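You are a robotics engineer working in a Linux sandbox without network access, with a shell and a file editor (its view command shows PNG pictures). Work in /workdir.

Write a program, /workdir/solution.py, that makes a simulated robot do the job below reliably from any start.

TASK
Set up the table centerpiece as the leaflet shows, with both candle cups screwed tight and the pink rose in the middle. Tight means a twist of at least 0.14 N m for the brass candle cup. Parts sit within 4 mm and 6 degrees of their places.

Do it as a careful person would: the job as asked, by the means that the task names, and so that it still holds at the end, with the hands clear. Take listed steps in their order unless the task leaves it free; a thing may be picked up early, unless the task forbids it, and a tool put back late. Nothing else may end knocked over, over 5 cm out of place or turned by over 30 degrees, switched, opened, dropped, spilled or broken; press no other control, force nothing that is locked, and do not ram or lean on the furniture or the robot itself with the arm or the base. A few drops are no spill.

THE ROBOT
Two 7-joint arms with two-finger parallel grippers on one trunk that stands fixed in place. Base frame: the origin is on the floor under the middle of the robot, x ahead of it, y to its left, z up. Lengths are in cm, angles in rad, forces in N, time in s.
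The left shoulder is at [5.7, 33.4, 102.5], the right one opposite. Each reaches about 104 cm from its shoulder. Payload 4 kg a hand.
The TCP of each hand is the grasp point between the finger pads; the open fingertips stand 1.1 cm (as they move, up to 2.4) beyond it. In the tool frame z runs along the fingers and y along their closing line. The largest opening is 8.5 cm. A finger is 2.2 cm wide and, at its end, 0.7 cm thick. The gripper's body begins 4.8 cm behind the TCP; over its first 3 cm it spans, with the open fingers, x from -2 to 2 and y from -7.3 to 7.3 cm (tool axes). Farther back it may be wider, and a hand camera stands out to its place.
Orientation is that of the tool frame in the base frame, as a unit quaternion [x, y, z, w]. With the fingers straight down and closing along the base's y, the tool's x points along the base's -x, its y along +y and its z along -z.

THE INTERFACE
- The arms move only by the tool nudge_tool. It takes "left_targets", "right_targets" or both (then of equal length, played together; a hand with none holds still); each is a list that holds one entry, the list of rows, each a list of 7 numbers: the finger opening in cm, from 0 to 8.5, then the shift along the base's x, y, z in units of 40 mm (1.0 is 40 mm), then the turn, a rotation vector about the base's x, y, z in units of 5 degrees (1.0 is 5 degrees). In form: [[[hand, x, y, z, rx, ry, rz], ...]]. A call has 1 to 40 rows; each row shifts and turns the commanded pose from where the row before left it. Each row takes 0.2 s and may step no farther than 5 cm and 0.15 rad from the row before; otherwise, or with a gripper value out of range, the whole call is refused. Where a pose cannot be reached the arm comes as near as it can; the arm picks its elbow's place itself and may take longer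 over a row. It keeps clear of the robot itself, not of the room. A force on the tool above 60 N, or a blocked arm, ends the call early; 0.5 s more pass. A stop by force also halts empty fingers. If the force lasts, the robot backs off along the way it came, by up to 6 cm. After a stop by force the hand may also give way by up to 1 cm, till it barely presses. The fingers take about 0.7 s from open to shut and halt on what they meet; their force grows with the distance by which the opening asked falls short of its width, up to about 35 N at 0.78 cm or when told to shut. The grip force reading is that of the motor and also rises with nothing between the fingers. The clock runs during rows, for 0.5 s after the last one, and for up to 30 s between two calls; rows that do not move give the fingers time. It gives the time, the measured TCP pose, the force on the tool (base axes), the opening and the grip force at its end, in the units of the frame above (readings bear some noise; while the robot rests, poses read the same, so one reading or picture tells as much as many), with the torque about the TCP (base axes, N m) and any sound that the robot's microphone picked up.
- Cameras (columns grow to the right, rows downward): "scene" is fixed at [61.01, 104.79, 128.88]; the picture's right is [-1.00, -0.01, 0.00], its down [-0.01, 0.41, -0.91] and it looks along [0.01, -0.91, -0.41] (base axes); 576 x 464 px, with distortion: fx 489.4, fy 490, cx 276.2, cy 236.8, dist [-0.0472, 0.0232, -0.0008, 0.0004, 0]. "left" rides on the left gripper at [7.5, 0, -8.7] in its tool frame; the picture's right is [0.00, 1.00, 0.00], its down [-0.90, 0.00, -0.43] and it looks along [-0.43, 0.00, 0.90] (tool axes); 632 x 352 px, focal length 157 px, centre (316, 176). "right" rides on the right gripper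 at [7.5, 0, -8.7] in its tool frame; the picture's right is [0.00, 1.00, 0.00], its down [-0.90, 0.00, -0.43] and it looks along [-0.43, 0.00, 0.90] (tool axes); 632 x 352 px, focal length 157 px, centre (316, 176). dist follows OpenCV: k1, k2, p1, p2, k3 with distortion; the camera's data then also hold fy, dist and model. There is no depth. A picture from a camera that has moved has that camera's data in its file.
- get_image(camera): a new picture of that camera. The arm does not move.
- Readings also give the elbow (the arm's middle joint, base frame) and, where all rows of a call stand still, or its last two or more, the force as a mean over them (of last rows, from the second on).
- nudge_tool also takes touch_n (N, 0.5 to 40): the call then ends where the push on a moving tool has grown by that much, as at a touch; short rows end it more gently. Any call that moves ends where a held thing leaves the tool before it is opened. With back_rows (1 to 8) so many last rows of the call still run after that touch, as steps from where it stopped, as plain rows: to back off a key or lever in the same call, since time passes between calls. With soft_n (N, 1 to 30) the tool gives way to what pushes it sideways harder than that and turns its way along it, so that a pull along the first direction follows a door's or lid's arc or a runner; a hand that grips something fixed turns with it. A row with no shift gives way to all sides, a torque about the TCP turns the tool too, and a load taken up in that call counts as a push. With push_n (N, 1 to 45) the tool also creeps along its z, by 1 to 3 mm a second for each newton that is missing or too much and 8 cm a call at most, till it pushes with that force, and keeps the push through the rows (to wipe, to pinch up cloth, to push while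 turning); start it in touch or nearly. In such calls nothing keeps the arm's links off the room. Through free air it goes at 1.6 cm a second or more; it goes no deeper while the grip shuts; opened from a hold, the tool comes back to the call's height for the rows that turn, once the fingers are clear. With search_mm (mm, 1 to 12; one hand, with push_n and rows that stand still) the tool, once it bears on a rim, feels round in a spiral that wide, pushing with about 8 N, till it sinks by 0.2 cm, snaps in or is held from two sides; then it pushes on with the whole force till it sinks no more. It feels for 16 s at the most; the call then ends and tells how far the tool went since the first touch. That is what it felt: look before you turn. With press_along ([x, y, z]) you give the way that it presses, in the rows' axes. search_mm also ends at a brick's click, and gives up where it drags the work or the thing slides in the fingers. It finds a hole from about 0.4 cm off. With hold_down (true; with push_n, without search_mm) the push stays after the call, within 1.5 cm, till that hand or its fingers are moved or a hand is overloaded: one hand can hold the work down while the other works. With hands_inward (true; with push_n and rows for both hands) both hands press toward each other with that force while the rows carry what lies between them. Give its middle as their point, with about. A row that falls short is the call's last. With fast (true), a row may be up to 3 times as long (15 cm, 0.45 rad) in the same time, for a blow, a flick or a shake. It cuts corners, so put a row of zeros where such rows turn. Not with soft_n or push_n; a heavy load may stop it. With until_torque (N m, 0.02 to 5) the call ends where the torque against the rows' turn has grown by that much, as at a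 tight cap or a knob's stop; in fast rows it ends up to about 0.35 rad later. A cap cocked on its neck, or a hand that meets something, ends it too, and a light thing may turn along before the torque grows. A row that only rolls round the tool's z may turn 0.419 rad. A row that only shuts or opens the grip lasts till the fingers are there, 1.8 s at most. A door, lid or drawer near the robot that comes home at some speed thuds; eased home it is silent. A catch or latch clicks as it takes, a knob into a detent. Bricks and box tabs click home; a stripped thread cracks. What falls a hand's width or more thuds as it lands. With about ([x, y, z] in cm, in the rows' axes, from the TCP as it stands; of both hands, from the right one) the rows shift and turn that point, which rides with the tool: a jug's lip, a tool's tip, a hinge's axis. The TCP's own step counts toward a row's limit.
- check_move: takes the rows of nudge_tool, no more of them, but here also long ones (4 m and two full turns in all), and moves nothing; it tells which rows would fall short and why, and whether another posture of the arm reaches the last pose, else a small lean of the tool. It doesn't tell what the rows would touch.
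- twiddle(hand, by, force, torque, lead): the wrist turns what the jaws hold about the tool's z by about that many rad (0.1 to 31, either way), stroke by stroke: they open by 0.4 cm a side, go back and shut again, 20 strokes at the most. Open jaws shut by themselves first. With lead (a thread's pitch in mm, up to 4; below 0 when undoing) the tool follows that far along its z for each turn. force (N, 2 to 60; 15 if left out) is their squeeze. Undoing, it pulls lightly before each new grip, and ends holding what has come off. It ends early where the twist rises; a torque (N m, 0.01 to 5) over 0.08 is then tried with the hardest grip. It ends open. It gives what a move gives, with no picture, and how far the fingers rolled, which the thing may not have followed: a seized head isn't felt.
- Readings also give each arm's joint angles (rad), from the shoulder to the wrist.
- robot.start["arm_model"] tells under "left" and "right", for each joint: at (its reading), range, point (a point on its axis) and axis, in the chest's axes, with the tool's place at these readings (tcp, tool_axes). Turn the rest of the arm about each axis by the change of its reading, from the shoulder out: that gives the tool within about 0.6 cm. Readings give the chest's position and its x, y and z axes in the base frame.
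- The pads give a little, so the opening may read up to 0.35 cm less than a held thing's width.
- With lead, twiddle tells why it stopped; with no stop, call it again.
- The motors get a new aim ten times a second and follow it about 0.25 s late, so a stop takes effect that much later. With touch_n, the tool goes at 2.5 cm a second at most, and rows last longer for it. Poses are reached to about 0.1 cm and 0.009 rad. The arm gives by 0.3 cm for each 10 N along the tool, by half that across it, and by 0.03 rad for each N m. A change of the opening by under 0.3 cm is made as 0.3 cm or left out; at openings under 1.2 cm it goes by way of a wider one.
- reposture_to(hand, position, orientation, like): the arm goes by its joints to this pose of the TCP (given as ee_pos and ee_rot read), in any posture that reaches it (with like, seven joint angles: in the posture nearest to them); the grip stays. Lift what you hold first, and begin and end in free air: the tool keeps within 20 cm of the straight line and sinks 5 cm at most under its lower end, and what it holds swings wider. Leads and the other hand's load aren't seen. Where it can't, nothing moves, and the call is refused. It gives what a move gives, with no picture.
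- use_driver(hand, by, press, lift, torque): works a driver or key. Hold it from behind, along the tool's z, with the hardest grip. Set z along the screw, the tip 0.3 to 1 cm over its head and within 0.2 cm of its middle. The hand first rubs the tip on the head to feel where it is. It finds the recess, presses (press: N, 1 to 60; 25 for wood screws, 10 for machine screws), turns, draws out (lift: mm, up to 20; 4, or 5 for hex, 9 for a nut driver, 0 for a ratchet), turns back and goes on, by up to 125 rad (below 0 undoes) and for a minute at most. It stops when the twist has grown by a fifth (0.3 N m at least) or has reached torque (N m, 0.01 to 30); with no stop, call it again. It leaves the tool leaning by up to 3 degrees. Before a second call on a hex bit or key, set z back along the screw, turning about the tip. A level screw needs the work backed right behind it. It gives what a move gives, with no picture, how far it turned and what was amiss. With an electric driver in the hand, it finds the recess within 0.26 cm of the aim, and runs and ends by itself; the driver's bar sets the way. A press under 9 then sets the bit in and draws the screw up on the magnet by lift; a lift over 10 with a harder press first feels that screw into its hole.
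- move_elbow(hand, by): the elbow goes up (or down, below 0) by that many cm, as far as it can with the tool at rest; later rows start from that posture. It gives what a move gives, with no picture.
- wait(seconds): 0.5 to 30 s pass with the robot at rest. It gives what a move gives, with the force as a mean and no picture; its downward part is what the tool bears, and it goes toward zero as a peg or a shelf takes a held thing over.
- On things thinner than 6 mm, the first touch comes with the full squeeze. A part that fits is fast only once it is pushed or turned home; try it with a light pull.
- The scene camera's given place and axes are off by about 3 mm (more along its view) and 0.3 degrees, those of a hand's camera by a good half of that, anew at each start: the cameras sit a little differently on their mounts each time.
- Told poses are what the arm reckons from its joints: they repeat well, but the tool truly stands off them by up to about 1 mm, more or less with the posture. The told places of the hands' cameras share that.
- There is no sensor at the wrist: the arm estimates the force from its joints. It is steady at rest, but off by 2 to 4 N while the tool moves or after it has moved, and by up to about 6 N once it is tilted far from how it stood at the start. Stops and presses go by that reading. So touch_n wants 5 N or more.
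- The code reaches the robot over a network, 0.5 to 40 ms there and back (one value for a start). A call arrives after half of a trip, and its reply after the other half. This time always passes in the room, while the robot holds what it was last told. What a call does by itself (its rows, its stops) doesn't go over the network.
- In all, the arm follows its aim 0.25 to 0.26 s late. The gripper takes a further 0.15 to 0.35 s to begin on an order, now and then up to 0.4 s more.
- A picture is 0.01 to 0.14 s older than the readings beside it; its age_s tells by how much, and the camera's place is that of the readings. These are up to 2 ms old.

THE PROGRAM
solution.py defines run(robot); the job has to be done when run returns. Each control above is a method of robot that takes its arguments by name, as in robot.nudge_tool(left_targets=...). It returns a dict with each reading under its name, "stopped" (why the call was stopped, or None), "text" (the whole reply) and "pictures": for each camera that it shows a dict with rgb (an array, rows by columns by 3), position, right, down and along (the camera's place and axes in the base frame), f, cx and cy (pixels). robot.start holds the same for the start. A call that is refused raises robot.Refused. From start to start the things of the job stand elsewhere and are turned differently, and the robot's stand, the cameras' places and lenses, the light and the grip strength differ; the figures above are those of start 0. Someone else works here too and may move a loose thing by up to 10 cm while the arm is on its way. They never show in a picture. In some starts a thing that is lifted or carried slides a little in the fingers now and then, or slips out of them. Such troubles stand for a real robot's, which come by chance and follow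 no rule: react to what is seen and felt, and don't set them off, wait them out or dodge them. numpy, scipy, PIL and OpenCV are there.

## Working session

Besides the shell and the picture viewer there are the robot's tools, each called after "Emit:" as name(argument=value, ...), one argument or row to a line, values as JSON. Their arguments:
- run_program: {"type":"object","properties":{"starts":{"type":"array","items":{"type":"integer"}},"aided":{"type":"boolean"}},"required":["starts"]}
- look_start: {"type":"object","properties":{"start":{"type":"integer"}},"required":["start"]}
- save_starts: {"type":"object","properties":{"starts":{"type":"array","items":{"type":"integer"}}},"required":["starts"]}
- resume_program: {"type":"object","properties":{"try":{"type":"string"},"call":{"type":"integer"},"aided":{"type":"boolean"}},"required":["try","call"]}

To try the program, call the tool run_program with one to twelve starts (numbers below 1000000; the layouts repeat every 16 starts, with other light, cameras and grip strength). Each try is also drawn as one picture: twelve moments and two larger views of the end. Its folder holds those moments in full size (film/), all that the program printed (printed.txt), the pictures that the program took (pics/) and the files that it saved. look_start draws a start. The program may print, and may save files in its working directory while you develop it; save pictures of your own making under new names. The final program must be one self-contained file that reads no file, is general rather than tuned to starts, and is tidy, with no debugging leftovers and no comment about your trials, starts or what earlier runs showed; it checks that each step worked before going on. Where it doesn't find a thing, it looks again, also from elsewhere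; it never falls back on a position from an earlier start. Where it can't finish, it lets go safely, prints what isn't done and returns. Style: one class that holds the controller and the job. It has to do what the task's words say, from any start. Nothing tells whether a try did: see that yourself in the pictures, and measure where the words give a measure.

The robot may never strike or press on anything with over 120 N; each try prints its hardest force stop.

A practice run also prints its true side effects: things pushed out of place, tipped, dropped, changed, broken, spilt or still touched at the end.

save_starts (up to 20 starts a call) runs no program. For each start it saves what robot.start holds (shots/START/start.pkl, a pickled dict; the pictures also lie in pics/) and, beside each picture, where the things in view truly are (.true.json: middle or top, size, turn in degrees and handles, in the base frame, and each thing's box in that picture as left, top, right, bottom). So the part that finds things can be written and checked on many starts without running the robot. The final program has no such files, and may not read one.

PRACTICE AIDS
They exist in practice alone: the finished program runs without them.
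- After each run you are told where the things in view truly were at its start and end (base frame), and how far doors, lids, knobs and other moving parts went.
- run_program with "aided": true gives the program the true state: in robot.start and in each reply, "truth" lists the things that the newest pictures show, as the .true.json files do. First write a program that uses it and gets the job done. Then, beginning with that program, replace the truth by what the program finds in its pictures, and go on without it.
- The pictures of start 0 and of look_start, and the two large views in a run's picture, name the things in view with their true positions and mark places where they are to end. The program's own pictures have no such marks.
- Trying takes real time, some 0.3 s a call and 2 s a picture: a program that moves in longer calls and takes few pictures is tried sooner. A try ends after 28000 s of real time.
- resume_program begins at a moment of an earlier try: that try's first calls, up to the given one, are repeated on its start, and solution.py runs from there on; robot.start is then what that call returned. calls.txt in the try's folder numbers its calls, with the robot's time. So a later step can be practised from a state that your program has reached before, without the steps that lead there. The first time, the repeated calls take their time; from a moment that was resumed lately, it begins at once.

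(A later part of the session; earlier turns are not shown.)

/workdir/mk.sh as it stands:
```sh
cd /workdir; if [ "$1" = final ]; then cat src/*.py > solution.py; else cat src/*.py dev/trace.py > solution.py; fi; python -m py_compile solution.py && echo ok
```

Emit:
run_program(
  starts=[100,101,102,103,104,105,106,107,108,109,110,111],
  aided=false,
)

```text
start 100: the program ran to its end; ended at 14 s after 4 calls; force stops 0; side effects: none; picture: runs/040_start100/film.png
truly, at the start (base frame, cm): centerpiece base middle [64.3, 26.2, 76.2], turned -135.0 degrees; glass tube vase middle [80.8, 21.1, 78.4], turned -82.0 degrees; white silk rose middle [32.7, 24.6, 75.2], turned 127.0 degrees; glass tube vase middle [53.7, 38.5, 78.4], turned -115.0 degrees; pink silk rose middle [59.9, 6.9, 75.2], turned -99.0 degrees; glass tube vase middle [69.2, 49.9, 78.4], turned -129.0 degrees; white silk rose middle [42.8, 7.0, 83.4], turned -60.0 degrees; red taper candle middle [90.8, 40.2, 82.7], turned -134.0 degrees; red taper candle middle [52.0, -3.7, 82.7], turned -140.0 degrees; brass candle cup middle [96.3, 53.0, 75.8], turned 80.0 degrees; brass candle cup middle [47.6, 26.9, 75.8], turned -161.0 degrees; rose holder middle [45.2, 4.3, 75.8], turned -140.0 degrees
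truly, at the end (base frame, cm): centerpiece base middle [64.3, 26.2, 76.2], turned -135.0 degrees; glass tube vase middle [80.8, 21.1, 78.4], turned -82.0 degrees; white silk rose middle [32.7, 24.6, 75.2], turned 127.0 degrees; glass tube vase middle [53.7, 38.5, 78.4], turned -115.0 degrees; pink silk rose middle [59.9, 6.9, 75.2], turned -99.0 degrees; glass tube vase middle [69.2, 49.9, 78.4], turned -129.0 degrees; white silk rose middle [42.8, 7.0, 83.4], turned -60.0 degrees; red taper candle middle [90.8, 40.2, 82.7], turned -134.0 degrees; red taper candle middle [52.0, -3.7, 82.7], turned -140.0 degrees; brass candle cup middle [96.3, 53.0, 75.8], turned 80.0 degrees; brass candle cup middle [47.6, 26.9, 75.8], turned -161.0 degrees; rose holder middle [45.2, 4.3, 75.8], turned -140.0 degrees
Traceback (most recent call last):
  File "solution.py", line 1739, in run
    try: c.work()
         ~~~~~~^^
  File "solution.py", line 1644, in work
    if not known and not self.survey():
                         ~~~~~~~~~~~^^
  File "solution.py", line 1711, in g
    try: r=f(self,*a,**k)
           ~^^^^^^^^^^^^^
  File "solution.py", line 1272, in survey
    views = self.tour()
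  File "solution.py", line 1219, in tour
    views.append(self.view(hand))
                 ~~~~~~~~~^^^^^^
  File "solution.py", line 1199, in view
    picture = self.robot.get_image(camera=camera)["pictures"][camera]
              ~~~~~~~~~~~~~~~~~~~~^^^^^^^^^^^^^^^
  File "solution.py", line 1688, in f
    if out['time']>2600: raise TimeoutError('dev time limit')
       ~~~^^^^^^^^
KeyError: 'time'

t=14 calls=4

start 101: the program ran to its end; ended at 14 s after 4 calls; force stops 0; side effects: none; picture: runs/040_start101/film.png
truly, at the start (base frame, cm): centerpiece base middle [62.0, 24.6, 76.2], turned -135.0 degrees; glass tube vase middle [92.2, 41.7, 78.4], turned -106.0 degrees; white silk rose middle [34.2, 19.0, 75.2], turned -77.0 degrees; glass tube vase middle [52.4, 35.6, 78.4], turned 150.0 degrees; pink silk rose middle [54.8, 0.1, 75.2], turned 168.0 degrees; glass tube vase middle [78.6, 23.0, 78.4], turned 62.0 degrees; white silk rose middle [37.4, 5.6, 83.4], turned -45.0 degrees; red taper candle middle [90.0, 32.3, 82.7], turned -136.0 degrees; red taper candle middle [49.0, -2.5, 82.7], turned -125.0 degrees; brass candle cup middle [69.7, 13.5, 75.8], turned -66.0 degrees; brass candle cup middle [45.3, 28.3, 75.8], turned -114.0 degrees; rose holder middle [40.4, 3.6, 75.8], turned -125.0 degrees
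truly, at the end (base frame, cm): centerpiece base middle [62.0, 24.6, 76.2], turned -135.0 degrees; glass tube vase middle [92.2, 41.7, 78.4], turned -106.0 degrees; white silk rose middle [34.2, 19.0, 75.2], turned -77.0 degrees; glass tube vase middle [52.4, 35.6, 78.4], turned 150.0 degrees; pink silk rose middle [54.8, 0.1, 75.2], turned 168.0 degrees; glass tube vase middle [78.6, 23.0, 78.4], turned 62.0 degrees; white silk rose middle [37.4, 5.6, 83.4], turned -45.0 degrees; red taper candle middle [90.0, 32.3, 82.7], turned -136.0 degrees; red taper candle middle [49.0, -2.5, 82.7], turned -125.0 degrees; brass candle cup middle [69.7, 13.5, 75.8], turned -66.0 degrees; brass candle cup middle [45.3, 28.3, 75.8], turned -114.0 degrees; rose holder middle [40.4, 3.6, 75.8], turned -125.0 degrees; centerpiece leaflet middle [76.5, -5.1, 87.3], turned -132.0 degrees
Traceback (most recent call last):
  File "solution.py", line 1739, in run
    try: c.work()
         ~~~~~~^^
  File "solution.py", line 1644, in work
    if not known and not self.survey():
                         ~~~~~~~~~~~^^
  File "solution.py", line 1711, in g
    try: r=f(self,*a,**k)
           ~^^^^^^^^^^^^^
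  File "solution.py", line 1272, in survey
    views = self.tour()
  File "solution.py", line 1219, in tour
    views.append(self.view(hand))
                 ~~~~~~~~~^^^^^^
  File "solution.py", line 1199, in view
    picture = self.robot.get_image(camera=camera)["pictures"][camera]
              ~~~~~~~~~~~~~~~~~~~~^^^^^^^^^^^^^^^
  File "solution.py", line 1688, in f
    if out['time']>2600: raise TimeoutError('dev time limit')
       ~~~^^^^^^^^
KeyError: 'time'

t=14 calls=4

start 102: the program ran to its end; ended at 17 s after 9 calls; force stops 0; side effects: none; picture: runs/040_start102/film.png
truly, at the start (base frame, cm): centerpiece base middle [68.4, 9.8, 76.2], turned -136.0 degrees; glass tube vase middle [91.4, 11.4, 78.4], turned 20.0 degrees; white silk rose middle [36.1, 3.0, 75.1], turned 78.0 degrees; glass tube vase middle [70.4, 32.3, 78.4], turned -152.0 degrees; pink silk rose middle [67.6, -25.4, 75.2], turned 45.0 degrees; glass tube vase middle [60.2, 29.2, 78.4], turned -133.0 degrees; white silk rose middle [68.2, -3.7, 75.2], turned -39.0 degrees; red taper candle middle [91.4, 21.4, 82.7], turned -142.0 degrees; red taper candle middle [56.7, -18.8, 82.7], turned -134.0 degrees; brass candle cup middle [50.9, 12.9, 75.8], turned 121.0 degrees; brass candle cup middle [48.0, 4.5, 75.8], turned 14.0 degrees; rose holder middle [49.1, -11.5, 75.8], turned -134.0 degrees
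truly, at the end (base frame, cm): centerpiece base middle [68.4, 9.8, 76.2], turned -136.0 degrees; glass tube vase middle [91.4, 11.4, 78.4], turned 20.0 degrees; white silk rose middle [36.1, 3.0, 75.1], turned 78.0 degrees; glass tube vase middle [70.4, 32.3, 78.4], turned -152.0 degrees; pink silk rose middle [67.6, -25.4, 75.2], turned 45.0 degrees; glass tube vase middle [60.2, 29.2, 78.4], turned -133.0 degrees; white silk rose middle [68.2, -3.7, 75.2], turned -39.0 degrees; red taper candle middle [91.4, 21.4, 82.7], turned -142.0 degrees; red taper candle middle [56.7, -18.8, 82.7], turned -134.0 degrees; brass candle cup middle [50.9, 12.9, 75.8], turned 121.0 degrees; brass candle cup middle [48.0, 4.5, 75.8], turned 14.0 degrees; rose holder middle [49.1, -11.5, 75.8], turned -134.0 degrees
Traceback (most recent call last):
  File "solution.py", line 1739, in run
    try: c.work()
         ~~~~~~^^
  File "solution.py", line 1644, in work
    if not known and not self.survey():
                         ~~~~~~~~~~~^^
  File "solution.py", line 1711, in g
    try: r=f(self,*a,**k)
           ~^^^^^^^^^^^^^
  File "solution.py", line 1272, in survey
    views = self.tour()
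  File "solution.py", line 1219, in tour
    views.append(self.view(hand))
                 ~~~~~~~~~^^^^^^
  File "solution.py", line 1199, in view
    picture = self.robot.get_image(camera=camera)["pictures"][camera]
              ~~~~~~~~~~~~~~~~~~~~^^^^^^^^^^^^^^^
  File "solution.py", line 1688, in f
    if out['time']>2600: raise TimeoutError('dev time limit')
       ~~~^^^^^^^^
KeyError: 'time'

t=18 calls=9

start 103: the program ran to its end; ended at 19 s after 9 calls; force stops 0; side effects: none; picture: runs/040_start103/film.png
truly, at the start (base frame, cm): centerpiece base middle [56.5, 23.8, 76.2], turned -119.0 degrees; glass tube vase middle [74.5, 19.1, 78.4], turned 128.0 degrees; white silk rose middle [28.7, 11.9, 83.4], turned -127.0 degrees; glass tube vase middle [77.9, 23.2, 78.4], turned 95.0 degrees; pink silk rose middle [65.3, 9.6, 75.2], turned -63.0 degrees; glass tube vase middle [91.6, 27.4, 78.4], turned 14.0 degrees; white silk rose middle [54.9, -9.3, 75.2], turned 23.0 degrees; red taper candle middle [84.9, 34.1, 82.7], turned -162.0 degrees; red taper candle middle [45.5, -0.8, 82.7], turned -127.0 degrees; brass candle cup middle [46.8, 33.7, 75.8], turned -51.0 degrees; brass candle cup middle [36.0, 25.8, 75.8], turned 49.0 degrees; rose holder middle [37.1, 5.6, 75.8], turned -127.0 degrees
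truly, at the end (base frame, cm): centerpiece base middle [56.5, 23.8, 76.2], turned -119.0 degrees; glass tube vase middle [74.5, 19.1, 78.4], turned 128.0 degrees; white silk rose middle [28.7, 11.9, 83.4], turned -127.0 degrees; glass tube vase middle [77.9, 23.2, 78.4], turned 95.0 degrees; pink silk rose middle [65.3, 9.6, 75.2], turned -63.0 degrees; glass tube vase middle [91.6, 27.4, 78.4], turned 14.0 degrees; white silk rose middle [54.9, -9.3, 75.2], turned 23.0 degrees; red taper candle middle [84.9, 34.1, 82.7], turned -162.0 degrees; red taper candle middle [45.5, -0.8, 82.7], turned -127.0 degrees; brass candle cup middle [46.8, 33.7, 75.8], turned -51.0 degrees; brass candle cup middle [36.0, 25.8, 75.8], turned 49.0 degrees; rose holder middle [37.1, 5.6, 75.8], turned -127.0 degrees
Traceback (most recent call last):
  File "solution.py", line 1739, in run
    try: c.work()
         ~~~~~~^^
  File "solution.py", line 1644, in work
    if not known and not self.survey():
                         ~~~~~~~~~~~^^
  File "solution.py", line 1711, in g
    try: r=f(self,*a,**k)
           ~^^^^^^^^^^^^^
  File "solution.py", line 1272, in survey
    views = self.tour()
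  File "solution.py", line 1219, in tour
    views.append(self.view(hand))
                 ~~~~~~~~~^^^^^^
  File "solution.py", line 1199, in view
    picture = self.robot.get_image(camera=camera)["pictures"][camera]
              ~~~~~~~~~~~~~~~~~~~~^^^^^^^^^^^^^^^
  File "solution.py", line 1688, in f
    if out['time']>2600: raise TimeoutError('dev time limit')
       ~~~^^^^^^^^
KeyError: 'time'

t=19 calls=9

start 104: the program ran to its end; ended at 18 s after 9 calls; force stops 0; side effects: none; picture: runs/040_start104/film.png
truly, at the start (base frame, cm): centerpiece base middle [63.0, 3.1, 76.2], turned -136.0 degrees; glass tube vase middle [82.2, 2.5, 78.4], turned -30.0 degrees; white silk rose middle [37.6, -6.5, 83.4], turned -142.0 degrees; glass tube vase middle [79.6, 7.9, 78.4], turned -167.0 degrees; pink silk rose middle [62.3, -14.4, 75.2], turned -51.0 degrees; glass tube vase middle [70.1, 21.1, 78.4], turned 161.0 degrees; white silk rose middle [41.9, -12.0, 83.4], turned -62.0 degrees; red taper candle middle [97.8, 17.6, 82.7], turned -123.0 degrees; red taper candle middle [50.7, -23.0, 82.7], turned -142.0 degrees; brass candle cup middle [43.1, 6.8, 75.8], turned 39.0 degrees; brass candle cup middle [62.4, 16.5, 75.8], turned -134.0 degrees; rose holder middle [44.2, -14.8, 75.8], turned -142.0 degrees
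truly, at the end (base frame, cm): centerpiece base middle [63.0, 3.1, 76.2], turned -136.0 degrees; glass tube vase middle [82.2, 2.5, 78.4], turned -30.0 degrees; white silk rose middle [37.6, -6.5, 83.4], turned -142.0 degrees; glass tube vase middle [79.6, 7.9, 78.4], turned -167.0 degrees; pink silk rose middle [62.3, -14.4, 75.2], turned -51.0 degrees; glass tube vase middle [70.1, 21.1, 78.4], turned 161.0 degrees; white silk rose middle [41.9, -12.0, 83.4], turned -62.0 degrees; red taper candle middle [97.8, 17.6, 82.7], turned -123.0 degrees; red taper candle middle [50.7, -23.0, 82.7], turned -142.0 degrees; brass candle cup middle [43.1, 6.8, 75.8], turned 39.0 degrees; brass candle cup middle [62.4, 16.5, 75.8], turned -134.0 degrees; rose holder middle [44.2, -14.8, 75.8], turned -142.0 degrees; centerpiece leaflet middle [81.4, -18.9, 87.3], turned -136.0 degrees
Traceback (most recent call last):
  File "solution.py", line 1739, in run
    try: c.work()
         ~~~~~~^^
  File "solution.py", line 1644, in work
    if not known and not self.survey():
                         ~~~~~~~~~~~^^
  File "solution.py", line 1711, in g
    try: r=f(self,*a,**k)
           ~^^^^^^^^^^^^^
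  File "solution.py", line 1272, in survey
    views = self.tour()
  File "solution.py", line 1219, in tour
    views.append(self.view(hand))
                 ~~~~~~~~~^^^^^^
  File "solution.py", line 1199, in view
    picture = self.robot.get_image(camera=camera)["pictures"][camera]
              ~~~~~~~~~~~~~~~~~~~~^^^^^^^^^^^^^^^
  File "solution.py", line 1688, in f
    if out['time']>2600: raise TimeoutError('dev time limit')
       ~~~^^^^^^^^
KeyError: 'time'

t=18 calls=9

start 105: the program ran to its end; ended at 18 s after 9 calls; force stops 0; side effects: none; picture: runs/040_start105/film.png
truly, at the start (base frame, cm): centerpiece base middle [71.4, 12.0, 76.2], turned -135.0 degrees; glass tube vase middle [65.3, 35.3, 78.4], turned 118.0 degrees; white silk rose middle [42.0, 0.0, 83.4], turned -132.0 degrees; glass tube vase middle [59.7, 23.5, 78.4], turned 79.0 degrees; pink silk rose middle [70.2, -3.1, 75.2], turned -21.0 degrees; glass tube vase middle [69.7, 37.0, 78.4], turned -55.0 degrees; white silk rose middle [63.1, -5.7, 77.1], turned 22.0 degrees; red taper candle middle [107.5, 20.2, 82.7], turned -125.0 degrees; red taper candle middle [57.7, -14.1, 82.7], turned -132.0 degrees; brass candle cup middle [71.0, 25.1, 75.8], turned 69.0 degrees; brass candle cup middle [52.3, 10.7, 75.8], turned 49.0 degrees; rose holder middle [49.9, -7.1, 75.8], turned -132.0 degrees
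truly, at the end (base frame, cm): centerpiece base middle [71.4, 12.0, 76.2], turned -135.0 degrees; glass tube vase middle [65.3, 35.3, 78.4], turned 118.0 degrees; white silk rose middle [42.0, 0.0, 83.4], turned -132.0 degrees; glass tube vase middle [59.7, 23.5, 78.4], turned 79.0 degrees; pink silk rose middle [70.2, -3.1, 75.2], turned -21.0 degrees; glass tube vase middle [69.7, 37.0, 78.4], turned -55.0 degrees; white silk rose middle [63.1, -5.7, 77.1], turned 22.0 degrees; red taper candle middle [107.5, 20.2, 82.7], turned -125.0 degrees; red taper candle middle [57.7, -14.1, 82.7], turned -132.0 degrees; brass candle cup middle [71.0, 25.1, 75.8], turned 69.0 degrees; brass candle cup middle [52.3, 10.7, 75.8], turned 49.0 degrees; rose holder middle [49.9, -7.1, 75.8], turned -132.0 degrees
Traceback (most recent call last):
  File "solution.py", line 1739, in run
    try: c.work()
         ~~~~~~^^
  File "solution.py", line 1644, in work
    if not known and not self.survey():
                         ~~~~~~~~~~~^^
  File "solution.py", line 1711, in g
    try: r=f(self,*a,**k)
           ~^^^^^^^^^^^^^
  File "solution.py", line 1272, in survey
    views = self.tour()
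  File "solution.py", line 1219, in tour
    views.append(self.view(hand))
                 ~~~~~~~~~^^^^^^
  File "solution.py", line 1199, in view
    picture = self.robot.get_image(camera=camera)["pictures"][camera]
              ~~~~~~~~~~~~~~~~~~~~^^^^^^^^^^^^^^^
  File "solution.py", line 1688, in f
    if out['time']>2600: raise TimeoutError('dev time limit')
       ~~~^^^^^^^^
KeyError: 'time'

t=18 calls=9

start 106: the program ran to its end; ended at 18 s after 9 calls; force stops 0; side effects: none; picture: runs/040_start106/film.png
truly, at the start (base frame, cm): centerpiece base middle [64.3, 12.0, 76.2], turned -135.0 degrees; glass tube vase middle [74.3, 49.4, 78.4], turned 178.0 degrees; white silk rose middle [29.5, 1.0, 74.8], turned 137.0 degrees; glass tube vase middle [83.7, 12.4, 78.4], turned -154.0 degrees; pink silk rose middle [60.9, -8.5, 75.2], turned -5.0 degrees; glass tube vase middle [96.9, 31.0, 78.4], turned 165.0 degrees; white silk rose middle [47.6, -1.2, 82.8], turned 103.0 degrees; red taper candle middle [90.5, 24.7, 82.7], turned -135.0 degrees; red taper candle middle [51.6, -14.1, 82.7], turned -135.0 degrees; brass candle cup middle [64.4, 39.5, 75.8], turned 135.0 degrees; brass candle cup middle [40.1, 12.9, 75.8], turned -159.0 degrees; rose holder middle [44.2, -6.7, 75.8], turned -135.0 degrees
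truly, at the end (base frame, cm): centerpiece base middle [64.3, 12.0, 76.2], turned -135.0 degrees; glass tube vase middle [74.3, 49.4, 78.4], turned 178.0 degrees; white silk rose middle [29.5, 1.0, 74.8], turned 137.0 degrees; glass tube vase middle [83.7, 12.4, 78.4], turned -154.0 degrees; pink silk rose middle [60.9, -8.5, 75.2], turned -5.0 degrees; glass tube vase middle [96.9, 31.0, 78.4], turned 165.0 degrees; white silk rose middle [47.6, -1.2, 82.8], turned 103.0 degrees; red taper candle middle [90.5, 24.7, 82.7], turned -135.0 degrees; red taper candle middle [51.6, -14.1, 82.7], turned -135.0 degrees; brass candle cup middle [64.4, 39.5, 75.8], turned 135.0 degrees; brass candle cup middle [40.1, 12.9, 75.8], turned -159.0 degrees; rose holder middle [44.2, -6.7, 75.8], turned -135.0 degrees
Traceback (most recent call last):
  File "solution.py", line 1739, in run
    try: c.work()
         ~~~~~~^^
  File "solution.py", line 1644, in work
    if not known and not self.survey():
                         ~~~~~~~~~~~^^
  File "solution.py", line 1711, in g
    try: r=f(self,*a,**k)
           ~^^^^^^^^^^^^^
  File "solution.py", line 1272, in survey
    views = self.tour()
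  File "solution.py", line 1219, in tour
    views.append(self.view(hand))
                 ~~~~~~~~~^^^^^^
  File "solution.py", line 1199, in view
    picture = self.robot.get_image(camera=camera)["pictures"][camera]
              ~~~~~~~~~~~~~~~~~~~~^^^^^^^^^^^^^^^
  File "solution.py", line 1688, in f
    if out['time']>2600: raise TimeoutError('dev time limit')
       ~~~^^^^^^^^
KeyError: 'time'

t=18 calls=9

start 107: the program ran to its end; ended at 18 s after 9 calls; force stops 0; side effects: none; picture: runs/040_start107/film.png
truly, at the start (base frame, cm): centerpiece base middle [65.6, 7.4, 76.2], turned -135.0 degrees; glass tube vase middle [72.4, 29.8, 78.4], turned -71.0 degrees; white silk rose middle [28.7, 8.5, 75.2], turned 133.0 degrees; glass tube vase middle [60.2, 32.9, 78.4], turned -22.0 degrees; pink silk rose middle [70.2, -1.3, 75.2], turned -54.0 degrees; glass tube vase middle [53.4, 29.3, 78.4], turned 117.0 degrees; white silk rose middle [42.8, -4.8, 83.4], turned -54.0 degrees; red taper candle middle [90.2, 21.9, 82.7], turned -135.0 degrees; red taper candle middle [52.7, -14.6, 82.7], turned -135.0 degrees; brass candle cup middle [94.2, 37.9, 75.8], turned -66.0 degrees; brass candle cup middle [46.9, 10.0, 75.8], turned 62.0 degrees; rose holder middle [45.2, -7.2, 75.8], turned -135.0 degrees
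truly, at the end (base frame, cm): centerpiece base middle [65.6, 7.4, 76.2], turned -135.0 degrees; glass tube vase middle [72.4, 29.8, 78.4], turned -71.0 degrees; white silk rose middle [28.7, 8.5, 75.2], turned 133.0 degrees; glass tube vase middle [60.2, 32.9, 78.4], turned -22.0 degrees; pink silk rose middle [70.2, -1.3, 75.2], turned -54.0 degrees; glass tube vase middle [53.4, 29.3, 78.4], turned 117.0 degrees; white silk rose middle [42.8, -4.8, 83.4], turned -54.0 degrees; red taper candle middle [90.2, 21.9, 82.7], turned -135.0 degrees; red taper candle middle [52.7, -14.6, 82.7], turned -135.0 degrees; brass candle cup middle [94.2, 37.9, 75.8], turned -66.0 degrees; brass candle cup middle [46.9, 10.0, 75.8], turned 62.0 degrees; rose holder middle [45.2, -7.2, 75.8], turned -135.0 degrees
Traceback (most recent call last):
  File "solution.py", line 1739, in run
    try: c.work()
         ~~~~~~^^
  File "solution.py", line 1644, in work
    if not known and not self.survey():
                         ~~~~~~~~~~~^^
  File "solution.py", line 1711, in g
    try: r=f(self,*a,**k)
           ~^^^^^^^^^^^^^
  File "solution.py", line 1272, in survey
    views = self.tour()
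  File "solution.py", line 1219, in tour
    views.append(self.view(hand))
                 ~~~~~~~~~^^^^^^
  File "solution.py", line 1199, in view
    picture = self.robot.get_image(camera=camera)["pictures"][camera]
              ~~~~~~~~~~~~~~~~~~~~^^^^^^^^^^^^^^^
  File "solution.py", line 1688, in f
    if out['time']>2600: raise TimeoutError('dev time limit')
       ~~~^^^^^^^^
KeyError: 'time'

t=18 calls=9

start 108: the program ran to its end; ended at 18 s after 9 calls; force stops 0; side effects: none; picture: runs/040_start108/film.png
truly, at the start (base frame, cm): centerpiece base middle [64.3, 4.9, 76.2], turned -135.0 degrees; glass tube vase middle [86.1, 7.6, 78.4], turned -30.0 degrees; white silk rose middle [36.6, -6.3, 83.4], turned -135.0 degrees; glass tube vase middle [62.6, 22.8, 78.4], turned -35.0 degrees; pink silk rose middle [45.8, -26.5, 74.6], turned 78.0 degrees; glass tube vase middle [70.2, -1.2, 78.4], turned -152.0 degrees; white silk rose middle [41.6, -11.3, 83.4], turned -55.0 degrees; red taper candle middle [90.5, 17.7, 82.7], turned -135.0 degrees; red taper candle middle [51.6, -21.2, 82.7], turned -135.0 degrees; brass candle cup middle [47.4, 17.2, 75.8], turned -98.0 degrees; brass candle cup middle [43.6, 7.7, 75.8], turned 33.0 degrees; rose holder middle [44.2, -13.8, 75.8], turned -135.0 degrees
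truly, at the end (base frame, cm): centerpiece base middle [64.3, 4.9, 76.2], turned -135.0 degrees; glass tube vase middle [86.1, 7.6, 78.4], turned -30.0 degrees; white silk rose middle [36.6, -6.3, 83.4], turned -135.0 degrees; glass tube vase middle [62.6, 22.8, 78.4], turned -35.0 degrees; pink silk rose middle [45.8, -26.5, 74.6], turned 78.0 degrees; glass tube vase middle [70.2, -1.2, 78.4], turned -152.0 degrees; white silk rose middle [41.6, -11.3, 83.4], turned -55.0 degrees; red taper candle middle [90.5, 17.7, 82.7], turned -135.0 degrees; red taper candle middle [51.6, -21.2, 82.7], turned -135.0 degrees; brass candle cup middle [47.4, 17.2, 75.8], turned -98.0 degrees; brass candle cup middle [43.6, 7.7, 75.8], turned 33.0 degrees; rose holder middle [44.2, -13.8, 75.8], turned -135.0 degrees; centerpiece leaflet middle [84.1, -14.8, 87.3], turned -135.0 degrees
Traceback (most recent call last):
  File "solution.py", line 1739, in run
    try: c.work()
         ~~~~~~^^
  File "solution.py", line 1644, in work
    if not known and not self.survey():
                         ~~~~~~~~~~~^^
  File "solution.py", line 1711, in g
    try: r=f(self,*a,**k)
           ~^^^^^^^^^^^^^
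  File "solution.py", line 1272, in survey
    views = self.tour()
  File "solution.py", line 1219, in tour
    views.append(self.view(hand))
                 ~~~~~~~~~^^^^^^
  File "solution.py", line 1199, in view
    picture = self.robot.get_image(camera=camera)["pictures"][camera]
              ~~~~~~~~~~~~~~~~~~~~^^^^^^^^^^^^^^^
  File "solution.py", line 1688, in f
    if out['time']>2600: raise TimeoutError('dev time limit')
       ~~~^^^^^^^^
KeyError: 'time'

t=18 calls=9

start 109: the program ran to its end; ended at 19 s after 9 calls; force stops 0; side effects: none; picture: runs/040_start109/film.png
truly, at the start (base frame, cm): centerpiece base middle [66.2, 10.1, 76.2], turned -132.0 degrees; glass tube vase middle [97.4, 23.2, 78.4], turned 130.0 degrees; white silk rose middle [32.4, 1.8, 75.1], turned 149.0 degrees; glass tube vase middle [73.9, 32.2, 78.4], turned -10.0 degrees; pink silk rose middle [52.6, -21.7, 74.9], turned 102.0 degrees; glass tube vase middle [74.5, 1.7, 78.4], turned -136.0 degrees; white silk rose middle [43.5, -3.8, 83.4], turned -55.0 degrees; red taper candle middle [91.5, 31.6, 82.7], turned -127.0 degrees; red taper candle middle [53.6, -13.6, 82.7], turned -134.0 degrees; brass candle cup middle [58.9, 22.0, 75.8], turned 3.0 degrees; brass candle cup middle [45.4, 15.7, 75.8], turned -70.0 degrees; rose holder middle [46.1, -6.3, 75.8], turned -134.0 degrees
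truly, at the end (base frame, cm): centerpiece base middle [66.2, 10.1, 76.2], turned -132.0 degrees; glass tube vase middle [97.4, 23.2, 78.4], turned 130.0 degrees; white silk rose middle [32.4, 1.8, 75.1], turned 149.0 degrees; glass tube vase middle [73.9, 32.2, 78.4], turned -10.0 degrees; pink silk rose middle [52.6, -21.7, 74.9], turned 102.0 degrees; glass tube vase middle [74.5, 1.7, 78.4], turned -136.0 degrees; white silk rose middle [43.5, -3.8, 83.4], turned -55.0 degrees; red taper candle middle [91.5, 31.6, 82.7], turned -127.0 degrees; red taper candle middle [53.6, -13.6, 82.7], turned -134.0 degrees; brass candle cup middle [58.9, 22.0, 75.8], turned 3.0 degrees; brass candle cup middle [45.4, 15.7, 75.8], turned -70.0 degrees; rose holder middle [46.1, -6.3, 75.8], turned -134.0 degrees
Traceback (most recent call last):
  File "solution.py", line 1739, in run
    try: c.work()
         ~~~~~~^^
  File "solution.py", line 1644, in work
    if not known and not self.survey():
                         ~~~~~~~~~~~^^
  File "solution.py", line 1711, in g
    try: r=f(self,*a,**k)
           ~^^^^^^^^^^^^^
  File "solution.py", line 1272, in survey
    views = self.tour()
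  File "solution.py", line 1219, in tour
    views.append(self.view(hand))
                 ~~~~~~~~~^^^^^^
  File "solution.py", line 1199, in view
    picture = self.robot.get_image(camera=camera)["pictures"][camera]
              ~~~~~~~~~~~~~~~~~~~~^^^^^^^^^^^^^^^
  File "solution.py", line 1688, in f
    if out['time']>2600: raise TimeoutError('dev time limit')
       ~~~^^^^^^^^
KeyError: 'time'

t=18 calls=9

start 110: the program ran to its end; ended at 18 s after 9 calls; force stops 0; side effects: none; picture: runs/040_start110/film.png
truly, at the start (base frame, cm): centerpiece base middle [67.9, 8.5, 76.2], turned -135.0 degrees; glass tube vase middle [68.7, 31.3, 78.4], turned 37.0 degrees; white silk rose middle [39.0, 6.1, 75.2], turned -80.0 degrees; glass tube vase middle [86.6, 23.4, 78.4], turned 87.0 degrees; pink silk rose middle [60.8, -9.9, 75.2], turned 64.0 degrees; glass tube vase middle [85.9, 7.4, 78.4], turned -155.0 degrees; white silk rose middle [46.2, -9.4, 83.4], turned -60.0 degrees; red taper candle middle [97.2, 17.6, 82.7], turned -143.0 degrees; red taper candle middle [55.3, -20.1, 82.7], turned -140.0 degrees; brass candle cup middle [72.9, 41.8, 75.8], turned -137.0 degrees; brass candle cup middle [55.0, 17.7, 75.8], turned 25.0 degrees; rose holder middle [48.5, -12.1, 75.8], turned -140.0 degrees
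truly, at the end (base frame, cm): centerpiece base middle [67.9, 8.5, 76.2], turned -135.0 degrees; glass tube vase middle [68.7, 31.3, 78.4], turned 37.0 degrees; white silk rose middle [39.0, 6.1, 75.2], turned -80.0 degrees; glass tube vase middle [86.6, 23.4, 78.4], turned 87.0 degrees; pink silk rose middle [60.8, -9.9, 75.2], turned 64.0 degrees; glass tube vase middle [85.9, 7.4, 78.4], turned -155.0 degrees; white silk rose middle [46.2, -9.4, 83.4], turned -60.0 degrees; red taper candle middle [97.2, 17.6, 82.7], turned -143.0 degrees; red taper candle middle [55.3, -20.1, 82.7], turned -140.0 degrees; brass candle cup middle [72.9, 41.8, 75.8], turned -137.0 degrees; brass candle cup middle [55.0, 17.7, 75.8], turned 25.0 degrees; rose holder middle [48.5, -12.1, 75.8], turned -140.0 degrees
Traceback (most recent call last):
  File "solution.py", line 1739, in run
    try: c.work()
         ~~~~~~^^
  File "solution.py", line 1644, in work
    if not known and not self.survey():
                         ~~~~~~~~~~~^^
  File "solution.py", line 1711, in g
    try: r=f(self,*a,**k)
           ~^^^^^^^^^^^^^
  File "solution.py", line 1272, in survey
    views = self.tour()
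  File "solution.py", line 1219, in tour
    views.append(self.view(hand))
                 ~~~~~~~~~^^^^^^
  File "solution.py", line 1199, in view
    picture = self.robot.get_image(camera=camera)["pictures"][camera]
              ~~~~~~~~~~~~~~~~~~~~^^^^^^^^^^^^^^^
  File "solution.py", line 1688, in f
    if out['time']>2600: raise TimeoutError('dev time limit')
       ~~~^^^^^^^^
KeyError: 'time'

t=18 calls=9

start 111: the program ran to its end; ended at 19 s after 9 calls; force stops 0; side effects: none; picture: runs/040_start111/film.png
truly, at the start (base frame, cm): centerpiece base middle [67.9, 8.5, 76.2], turned -135.0 degrees; glass tube vase middle [84.1, 43.0, 78.4], turned 122.0 degrees; white silk rose middle [32.6, -8.4, 74.0], turned -177.0 degrees; glass tube vase middle [79.8, 10.3, 78.4], turned -11.0 degrees; pink silk rose middle [50.1, -12.8, 83.4], turned -95.0 degrees; glass tube vase middle [59.8, 22.5, 78.4], turned -153.0 degrees; white silk rose middle [45.1, -7.8, 83.4], turned -55.0 degrees; red taper candle middle [94.0, 21.2, 82.7], turned -135.0 degrees; red taper candle middle [55.2, -17.7, 82.7], turned -135.0 degrees; brass candle cup middle [63.7, 16.1, 75.8], turned 129.0 degrees; brass candle cup middle [40.0, 9.0, 75.8], turned -85.0 degrees; rose holder middle [47.7, -10.3, 75.8], turned -135.0 degrees
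truly, at the end (base frame, cm): centerpiece base middle [67.9, 8.5, 76.2], turned -135.0 degrees; glass tube vase middle [84.1, 43.0, 78.4], turned 122.0 degrees; white silk rose middle [32.6, -8.4, 74.0], turned -177.0 degrees; glass tube vase middle [79.8, 10.3, 78.4], turned -11.0 degrees; pink silk rose middle [50.1, -12.8, 83.4], turned -95.0 degrees; glass tube vase middle [59.8, 22.5, 78.4], turned -153.0 degrees; white silk rose middle [45.1, -7.8, 83.4], turned -55.0 degrees; red taper candle middle [94.0, 21.2, 82.7], turned -135.0 degrees; red taper candle middle [55.2, -17.7, 82.7], turned -135.0 degrees; brass candle cup middle [63.7, 16.1, 75.8], turned 129.0 degrees; brass candle cup middle [40.0, 9.0, 75.8], turned -85.0 degrees; rose holder middle [47.7, -10.3, 75.8], turned -135.0 degrees
Traceback (most recent call last):
  File "solution.py", line 1739, in run
    try: c.work()
         ~~~~~~^^
  File "solution.py", line 1644, in work
    if not known and not self.survey():
                         ~~~~~~~~~~~^^
  File "solution.py", line 1711, in g
    try: r=f(self,*a,**k)
           ~^^^^^^^^^^^^^
  File "solution.py", line 1272, in survey
    views = self.tour()
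  File "solution.py", line 1219, in tour
    views.append(self.view(hand))
                 ~~~~~~~~~^^^^^^
  File "solution.py", line 1199, in view
    picture = self.robot.get_image(camera=camera)["pictures"][camera]
              ~~~~~~~~~~~~~~~~~~~~^^^^^^^^^^^^^^^
  File "solution.py", line 1688, in f
    if out['time']>2600: raise TimeoutError('dev time limit')
       ~~~^^^^^^^^
KeyError: 'time'

t=19 calls=9
```

```bash
cd /workdir && sed -i "s/if out\['time'\]>2600/if out.get('time',0)>2600/" dev/trace.py && sh mk.sh && cat dev/fin.py dev/lg.sh
```

```text
ok
# final truth tilts, and the program's own lean estimates
import pickle,glob,sys,re
for d in sorted(glob.glob('/workdir/runs/%s_*'%sys.argv[1])):
    P=pickle.load(open(d+'/views.pkl','rb'));T={}
    for p in P[-16:]:
        for u in p.get('truth') or []: T[u['name'],tuple(round(x) for x in u['centre'])]=u
    log=open(d+'/log.txt').read()
    print(d[-11:],[(k[0][:5],u['tilt']) for k,u in T.items() if u['tilt']>0],'sets',len(re.findall(r'> mount',log)),'aside',len(re.findall('> put_aside',log)), 'leans',' '.join('%s/%.0f'%(a,float(a)-float(b)) for a,b in re.findall(r'< sits \w+ rose@\[[^]]*\] t([\d.]+) ERR\[[^]]*\] (-?[\d.]+)',log)))
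# lg.sh run from to [all] : compact log between robot times
f=$(ls -d /workdir/runs/$1*|head -1)/log.txt
awk -v a=$2 -v b=$3 '{ if ($2 ~ /^#/) t=$1; if (t>=a && t<=b) print }' $f | grep -v ' pic ' | if [ "$4" = all ]; then grep -v ' > \(sight\|gauge\|twist\|sits\|watch\|route_for\)'; else grep -v ' \. [lr] \| > \|^        [a-z]*@'; fi | sed 's/  */ /g; s/\[ /[/g; s/ \]/]/g; s/ cpu[0-9.]*//' | cut -c1-230
```

Emit:
run_program(
  starts=[112,114],
  aided=false,
)

```text
start 112: the program ran to its end; ended at 849 s after 513 calls; force stops 0; side effects: none; picture: runs/041_start112/film.png
truly, at the start (base frame, cm): centerpiece base middle [69.8, 19.5, 76.2], turned -136.0 degrees; glass tube vase middle [78.2, 41.9, 78.4], turned -158.0 degrees; white silk rose middle [39.0, 12.1, 75.2], turned 118.0 degrees; glass tube vase middle [88.4, 17.8, 78.4], turned -162.0 degrees; pink silk rose middle [66.5, -6.1, 75.2], turned -159.0 degrees; glass tube vase middle [91.6, 48.4, 78.4], turned 101.0 degrees; white silk rose middle [48.7, 1.1, 83.4], turned -57.0 degrees; red taper candle middle [97.6, 31.8, 82.7], turned -135.0 degrees; red taper candle middle [58.4, -9.1, 82.7], turned -137.0 degrees; brass candle cup middle [66.5, 33.9, 75.8], turned 83.0 degrees; brass candle cup middle [57.6, 21.6, 75.8], turned -134.0 degrees; rose holder middle [51.2, -1.5, 75.8], turned -137.0 degrees
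truly, at the end (base frame, cm): centerpiece base middle [69.7, 19.6, 76.2], turned -136.0 degrees; glass tube vase middle [64.7, 14.7, 79.6], turned 174.0 degrees; white silk rose middle [65.2, 14.6, 84.6], turned 72.0 degrees; glass tube vase middle [69.8, 19.5, 79.6], turned -165.0 degrees; pink silk rose middle [70.1, 19.1, 84.6], turned 22.0 degrees; glass tube vase middle [74.8, 24.4, 79.6], turned 61.0 degrees; white silk rose middle [75.3, 24.6, 84.6], turned -122.0 degrees; red taper candle middle [58.6, 8.9, 86.6], turned 173.0 degrees; red taper candle middle [81.0, 30.3, 86.6], turned -45.0 degrees; brass candle cup middle [81.0, 30.2, 79.5], turned 141.0 degrees; brass candle cup middle [58.5, 8.9, 79.5], turned -160.0 degrees; rose holder middle [51.2, -1.5, 75.8], turned -137.0 degrees
The centerpiece is set up.
t=849 calls=513

start 114: the program ran to its end; ended at 1174 s after 723 calls; force stops 0; side effects: none; picture: runs/041_start114/film.png
truly, at the start (base frame, cm): centerpiece base middle [65.4, 21.2, 76.2], turned -132.0 degrees; glass tube vase middle [94.8, 46.4, 78.4], turned -92.0 degrees; white silk rose middle [40.2, 21.2, 75.0], turned 55.0 degrees; glass tube vase middle [60.1, 42.7, 78.4], turned -85.0 degrees; pink silk rose middle [44.0, -2.0, 75.2], turned -129.0 degrees; glass tube vase middle [68.8, 47.4, 78.4], turned -121.0 degrees; white silk rose middle [60.5, 5.5, 77.1], turned 79.0 degrees; red taper candle middle [92.6, 32.0, 82.7], turned -139.0 degrees; red taper candle middle [55.2, -3.5, 82.7], turned -135.0 degrees; brass candle cup middle [79.0, 20.0, 75.8], turned 74.0 degrees; brass candle cup middle [65.2, 38.6, 75.8], turned -157.0 degrees; rose holder middle [47.7, 3.9, 75.8], turned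 -135.0 degrees
truly, at the end (base frame, cm): centerpiece base middle [65.4, 21.4, 76.2], turned -133.0 degrees; glass tube vase middle [70.1, 26.6, 79.6], turned -93.0 degrees; white silk rose middle [70.5, 26.2, 84.6], turned 49.0 degrees; glass tube vase middle [65.4, 21.4, 79.6], turned -110.0 degrees; pink silk rose middle [65.6, 21.0, 84.6], turned 1.0 degrees; glass tube vase middle [60.6, 16.3, 79.6], turned -146.0 degrees; white silk rose middle [61.1, 16.0, 84.6], turned -69.0 degrees; red taper candle middle [54.9, 10.0, 86.6], turned -172.0 degrees; red taper candle middle [75.8, 32.9, 86.6], turned -75.0 degrees; brass candle cup middle [54.9, 10.0, 79.5], turned 75.0 degrees; brass candle cup middle [75.9, 32.8, 79.5], turned 62.0 degrees
The centerpiece is set up.
t=1174 calls=723
```

```bash
cd /workdir && ls runs | tail -5 && sh mk.sh && grep -h "< screw\|< sits\|Setback\| ! " runs/041_start112/log.txt runs/041_start114/log.txt | sed 's/  */ /g' | cut -c1-150
```

```text
040_start109
040_start110
040_start111
041_start112
041_start114
ok
 225.1 #112 < screw turns 2.99 cpu0.2
 229.8 #118 < sits True cup@[80.91 30.31 79.39] t1.4 sup0.73 cpu0.1
 379.2 #182 < screw turns 3.01 cpu0.1
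 383.2 #188 < sits True cup@[58.49 8.91 79.48] t1.2 sup0.76 cpu0.2
 427.6 #219 < sits True tube@[74.59 24.54 79.55] t3.3 sup0.67 cpu0.1
 468.4 #249 < sits True tube@[69.67 19.64 79.57] t0.3 sup0.77 cpu0.1
 508.2 #279 < sits True tube@[64.73 14.79 79.56] t1.2 sup0.68 cpu0.1
 553.3 #310 < sits True candle@[80.91 30.29 86.6 ] t0.2 sup0.95 cpu0.1
 594.5 #340 < sits True candle@[58.52 8.88 86.64] t0.5 sup0.94 cpu0.2
 650.7 #376 < sits True rose@[75.32 24.55 84.63] t3.0 sup0.74 cpu0.4
 714.1 #419 < sits True rose@[65.2 14.48 84.65] t3.4 sup0.81 cpu0.4
 781.9 #465 < sits True rose@[70.06 19.09 84.61] t2.9 sup0.79 cpu0.4
 849.0 #513 < sits True rose@[70.03 19.14 84.71] t3.5 sup0.70 cpu2.0
 849.0 #513 < sits True rose@[65.19 14.6 84.71] t4.2 sup0.68 cpu1.8
 849.0 #513 < sits True rose@[75.28 24.66 84.79] t3.1 sup0.62 cpu1.7
 849.0 #513 < sits True candle@[58.5 8.89 86.59] t0.3 sup0.92 cpu0.6
 849.0 #513 < sits True candle@[80.89 30.38 86.65] t0.1 sup0.87 cpu0.5
 271.7 #140 < screw turns 3.66 cpu0.2
 275.5 #146 < sits True cup@[75.75 32.86 79.6 ] t1.2 sup0.79 cpu0.2
 369.3 #207 < sits True cup@[75.85 32.96 79.57] t0.9 sup0.76 cpu0.4
 532.5 #273 < screw turns 3.04 cpu0.1
 536.5 #279 < sits True cup@[54.95 10.1 79.66] t0.6 sup0.81 cpu0.1
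 581.5 #310 < sits True tube@[70.17 26.72 79.73] t1.7 sup0.65 cpu0.1
 621.5 #340 < sits True tube@[65.41 21.56 79.72] t0.8 sup0.76 cpu0.1
 660.8 #370 < sits True tube@[60.7 16.4 79.56] t0.5 sup0.75 cpu0.1
 704.5 #401 < sits True candle@[75.86 33.01 86.61] t0.2 sup0.96 cpu0.2
 755.2 #436 < sits True candle@[54.89 10.14 86.78] t0.8 sup0.95 cpu0.1
 834.9 #487 < sits True rose@[70.42 27.23 84.7 ] t5.2 sup0.80 RESET cpu0.4
 895.8 #532 < sits True rose@[61.12 16.9 84.71] t5.3 sup0.79 RESET cpu0.3
 976.6 #586 < sits True rose@[65.49 21.01 84.7 ] t3.4 sup0.79 cpu0.4
1028.4 #621 < sits True rose@[70.47 26.35 84.62] t3.8 sup0.79 cpu0.5
1101.2 #670 < sits True rose@[61.12 16.22 84.67] t4.9 sup0.79 cpu0.4
1174.1 #723 < sits True rose@[61.19 16.15 84.75] t4.7 sup0.70 cpu1.9
1174.1 #723 < sits True rose@[70.49 26.29 84.78] t3.4 sup0.61 cpu1.9
1174.1 #723 < sits True rose@[65.64 21.03 84.76] t3.3 sup0.68 cpu1.7
1174.1 #723 < sits True candle@[54.87 10.16 86.7 ] t0.2 sup0.92 cpu0.5
1174.1 #723 < sits True candle@[75.81 32.97 86.67] t0.1 sup0.93 cpu0.5
```

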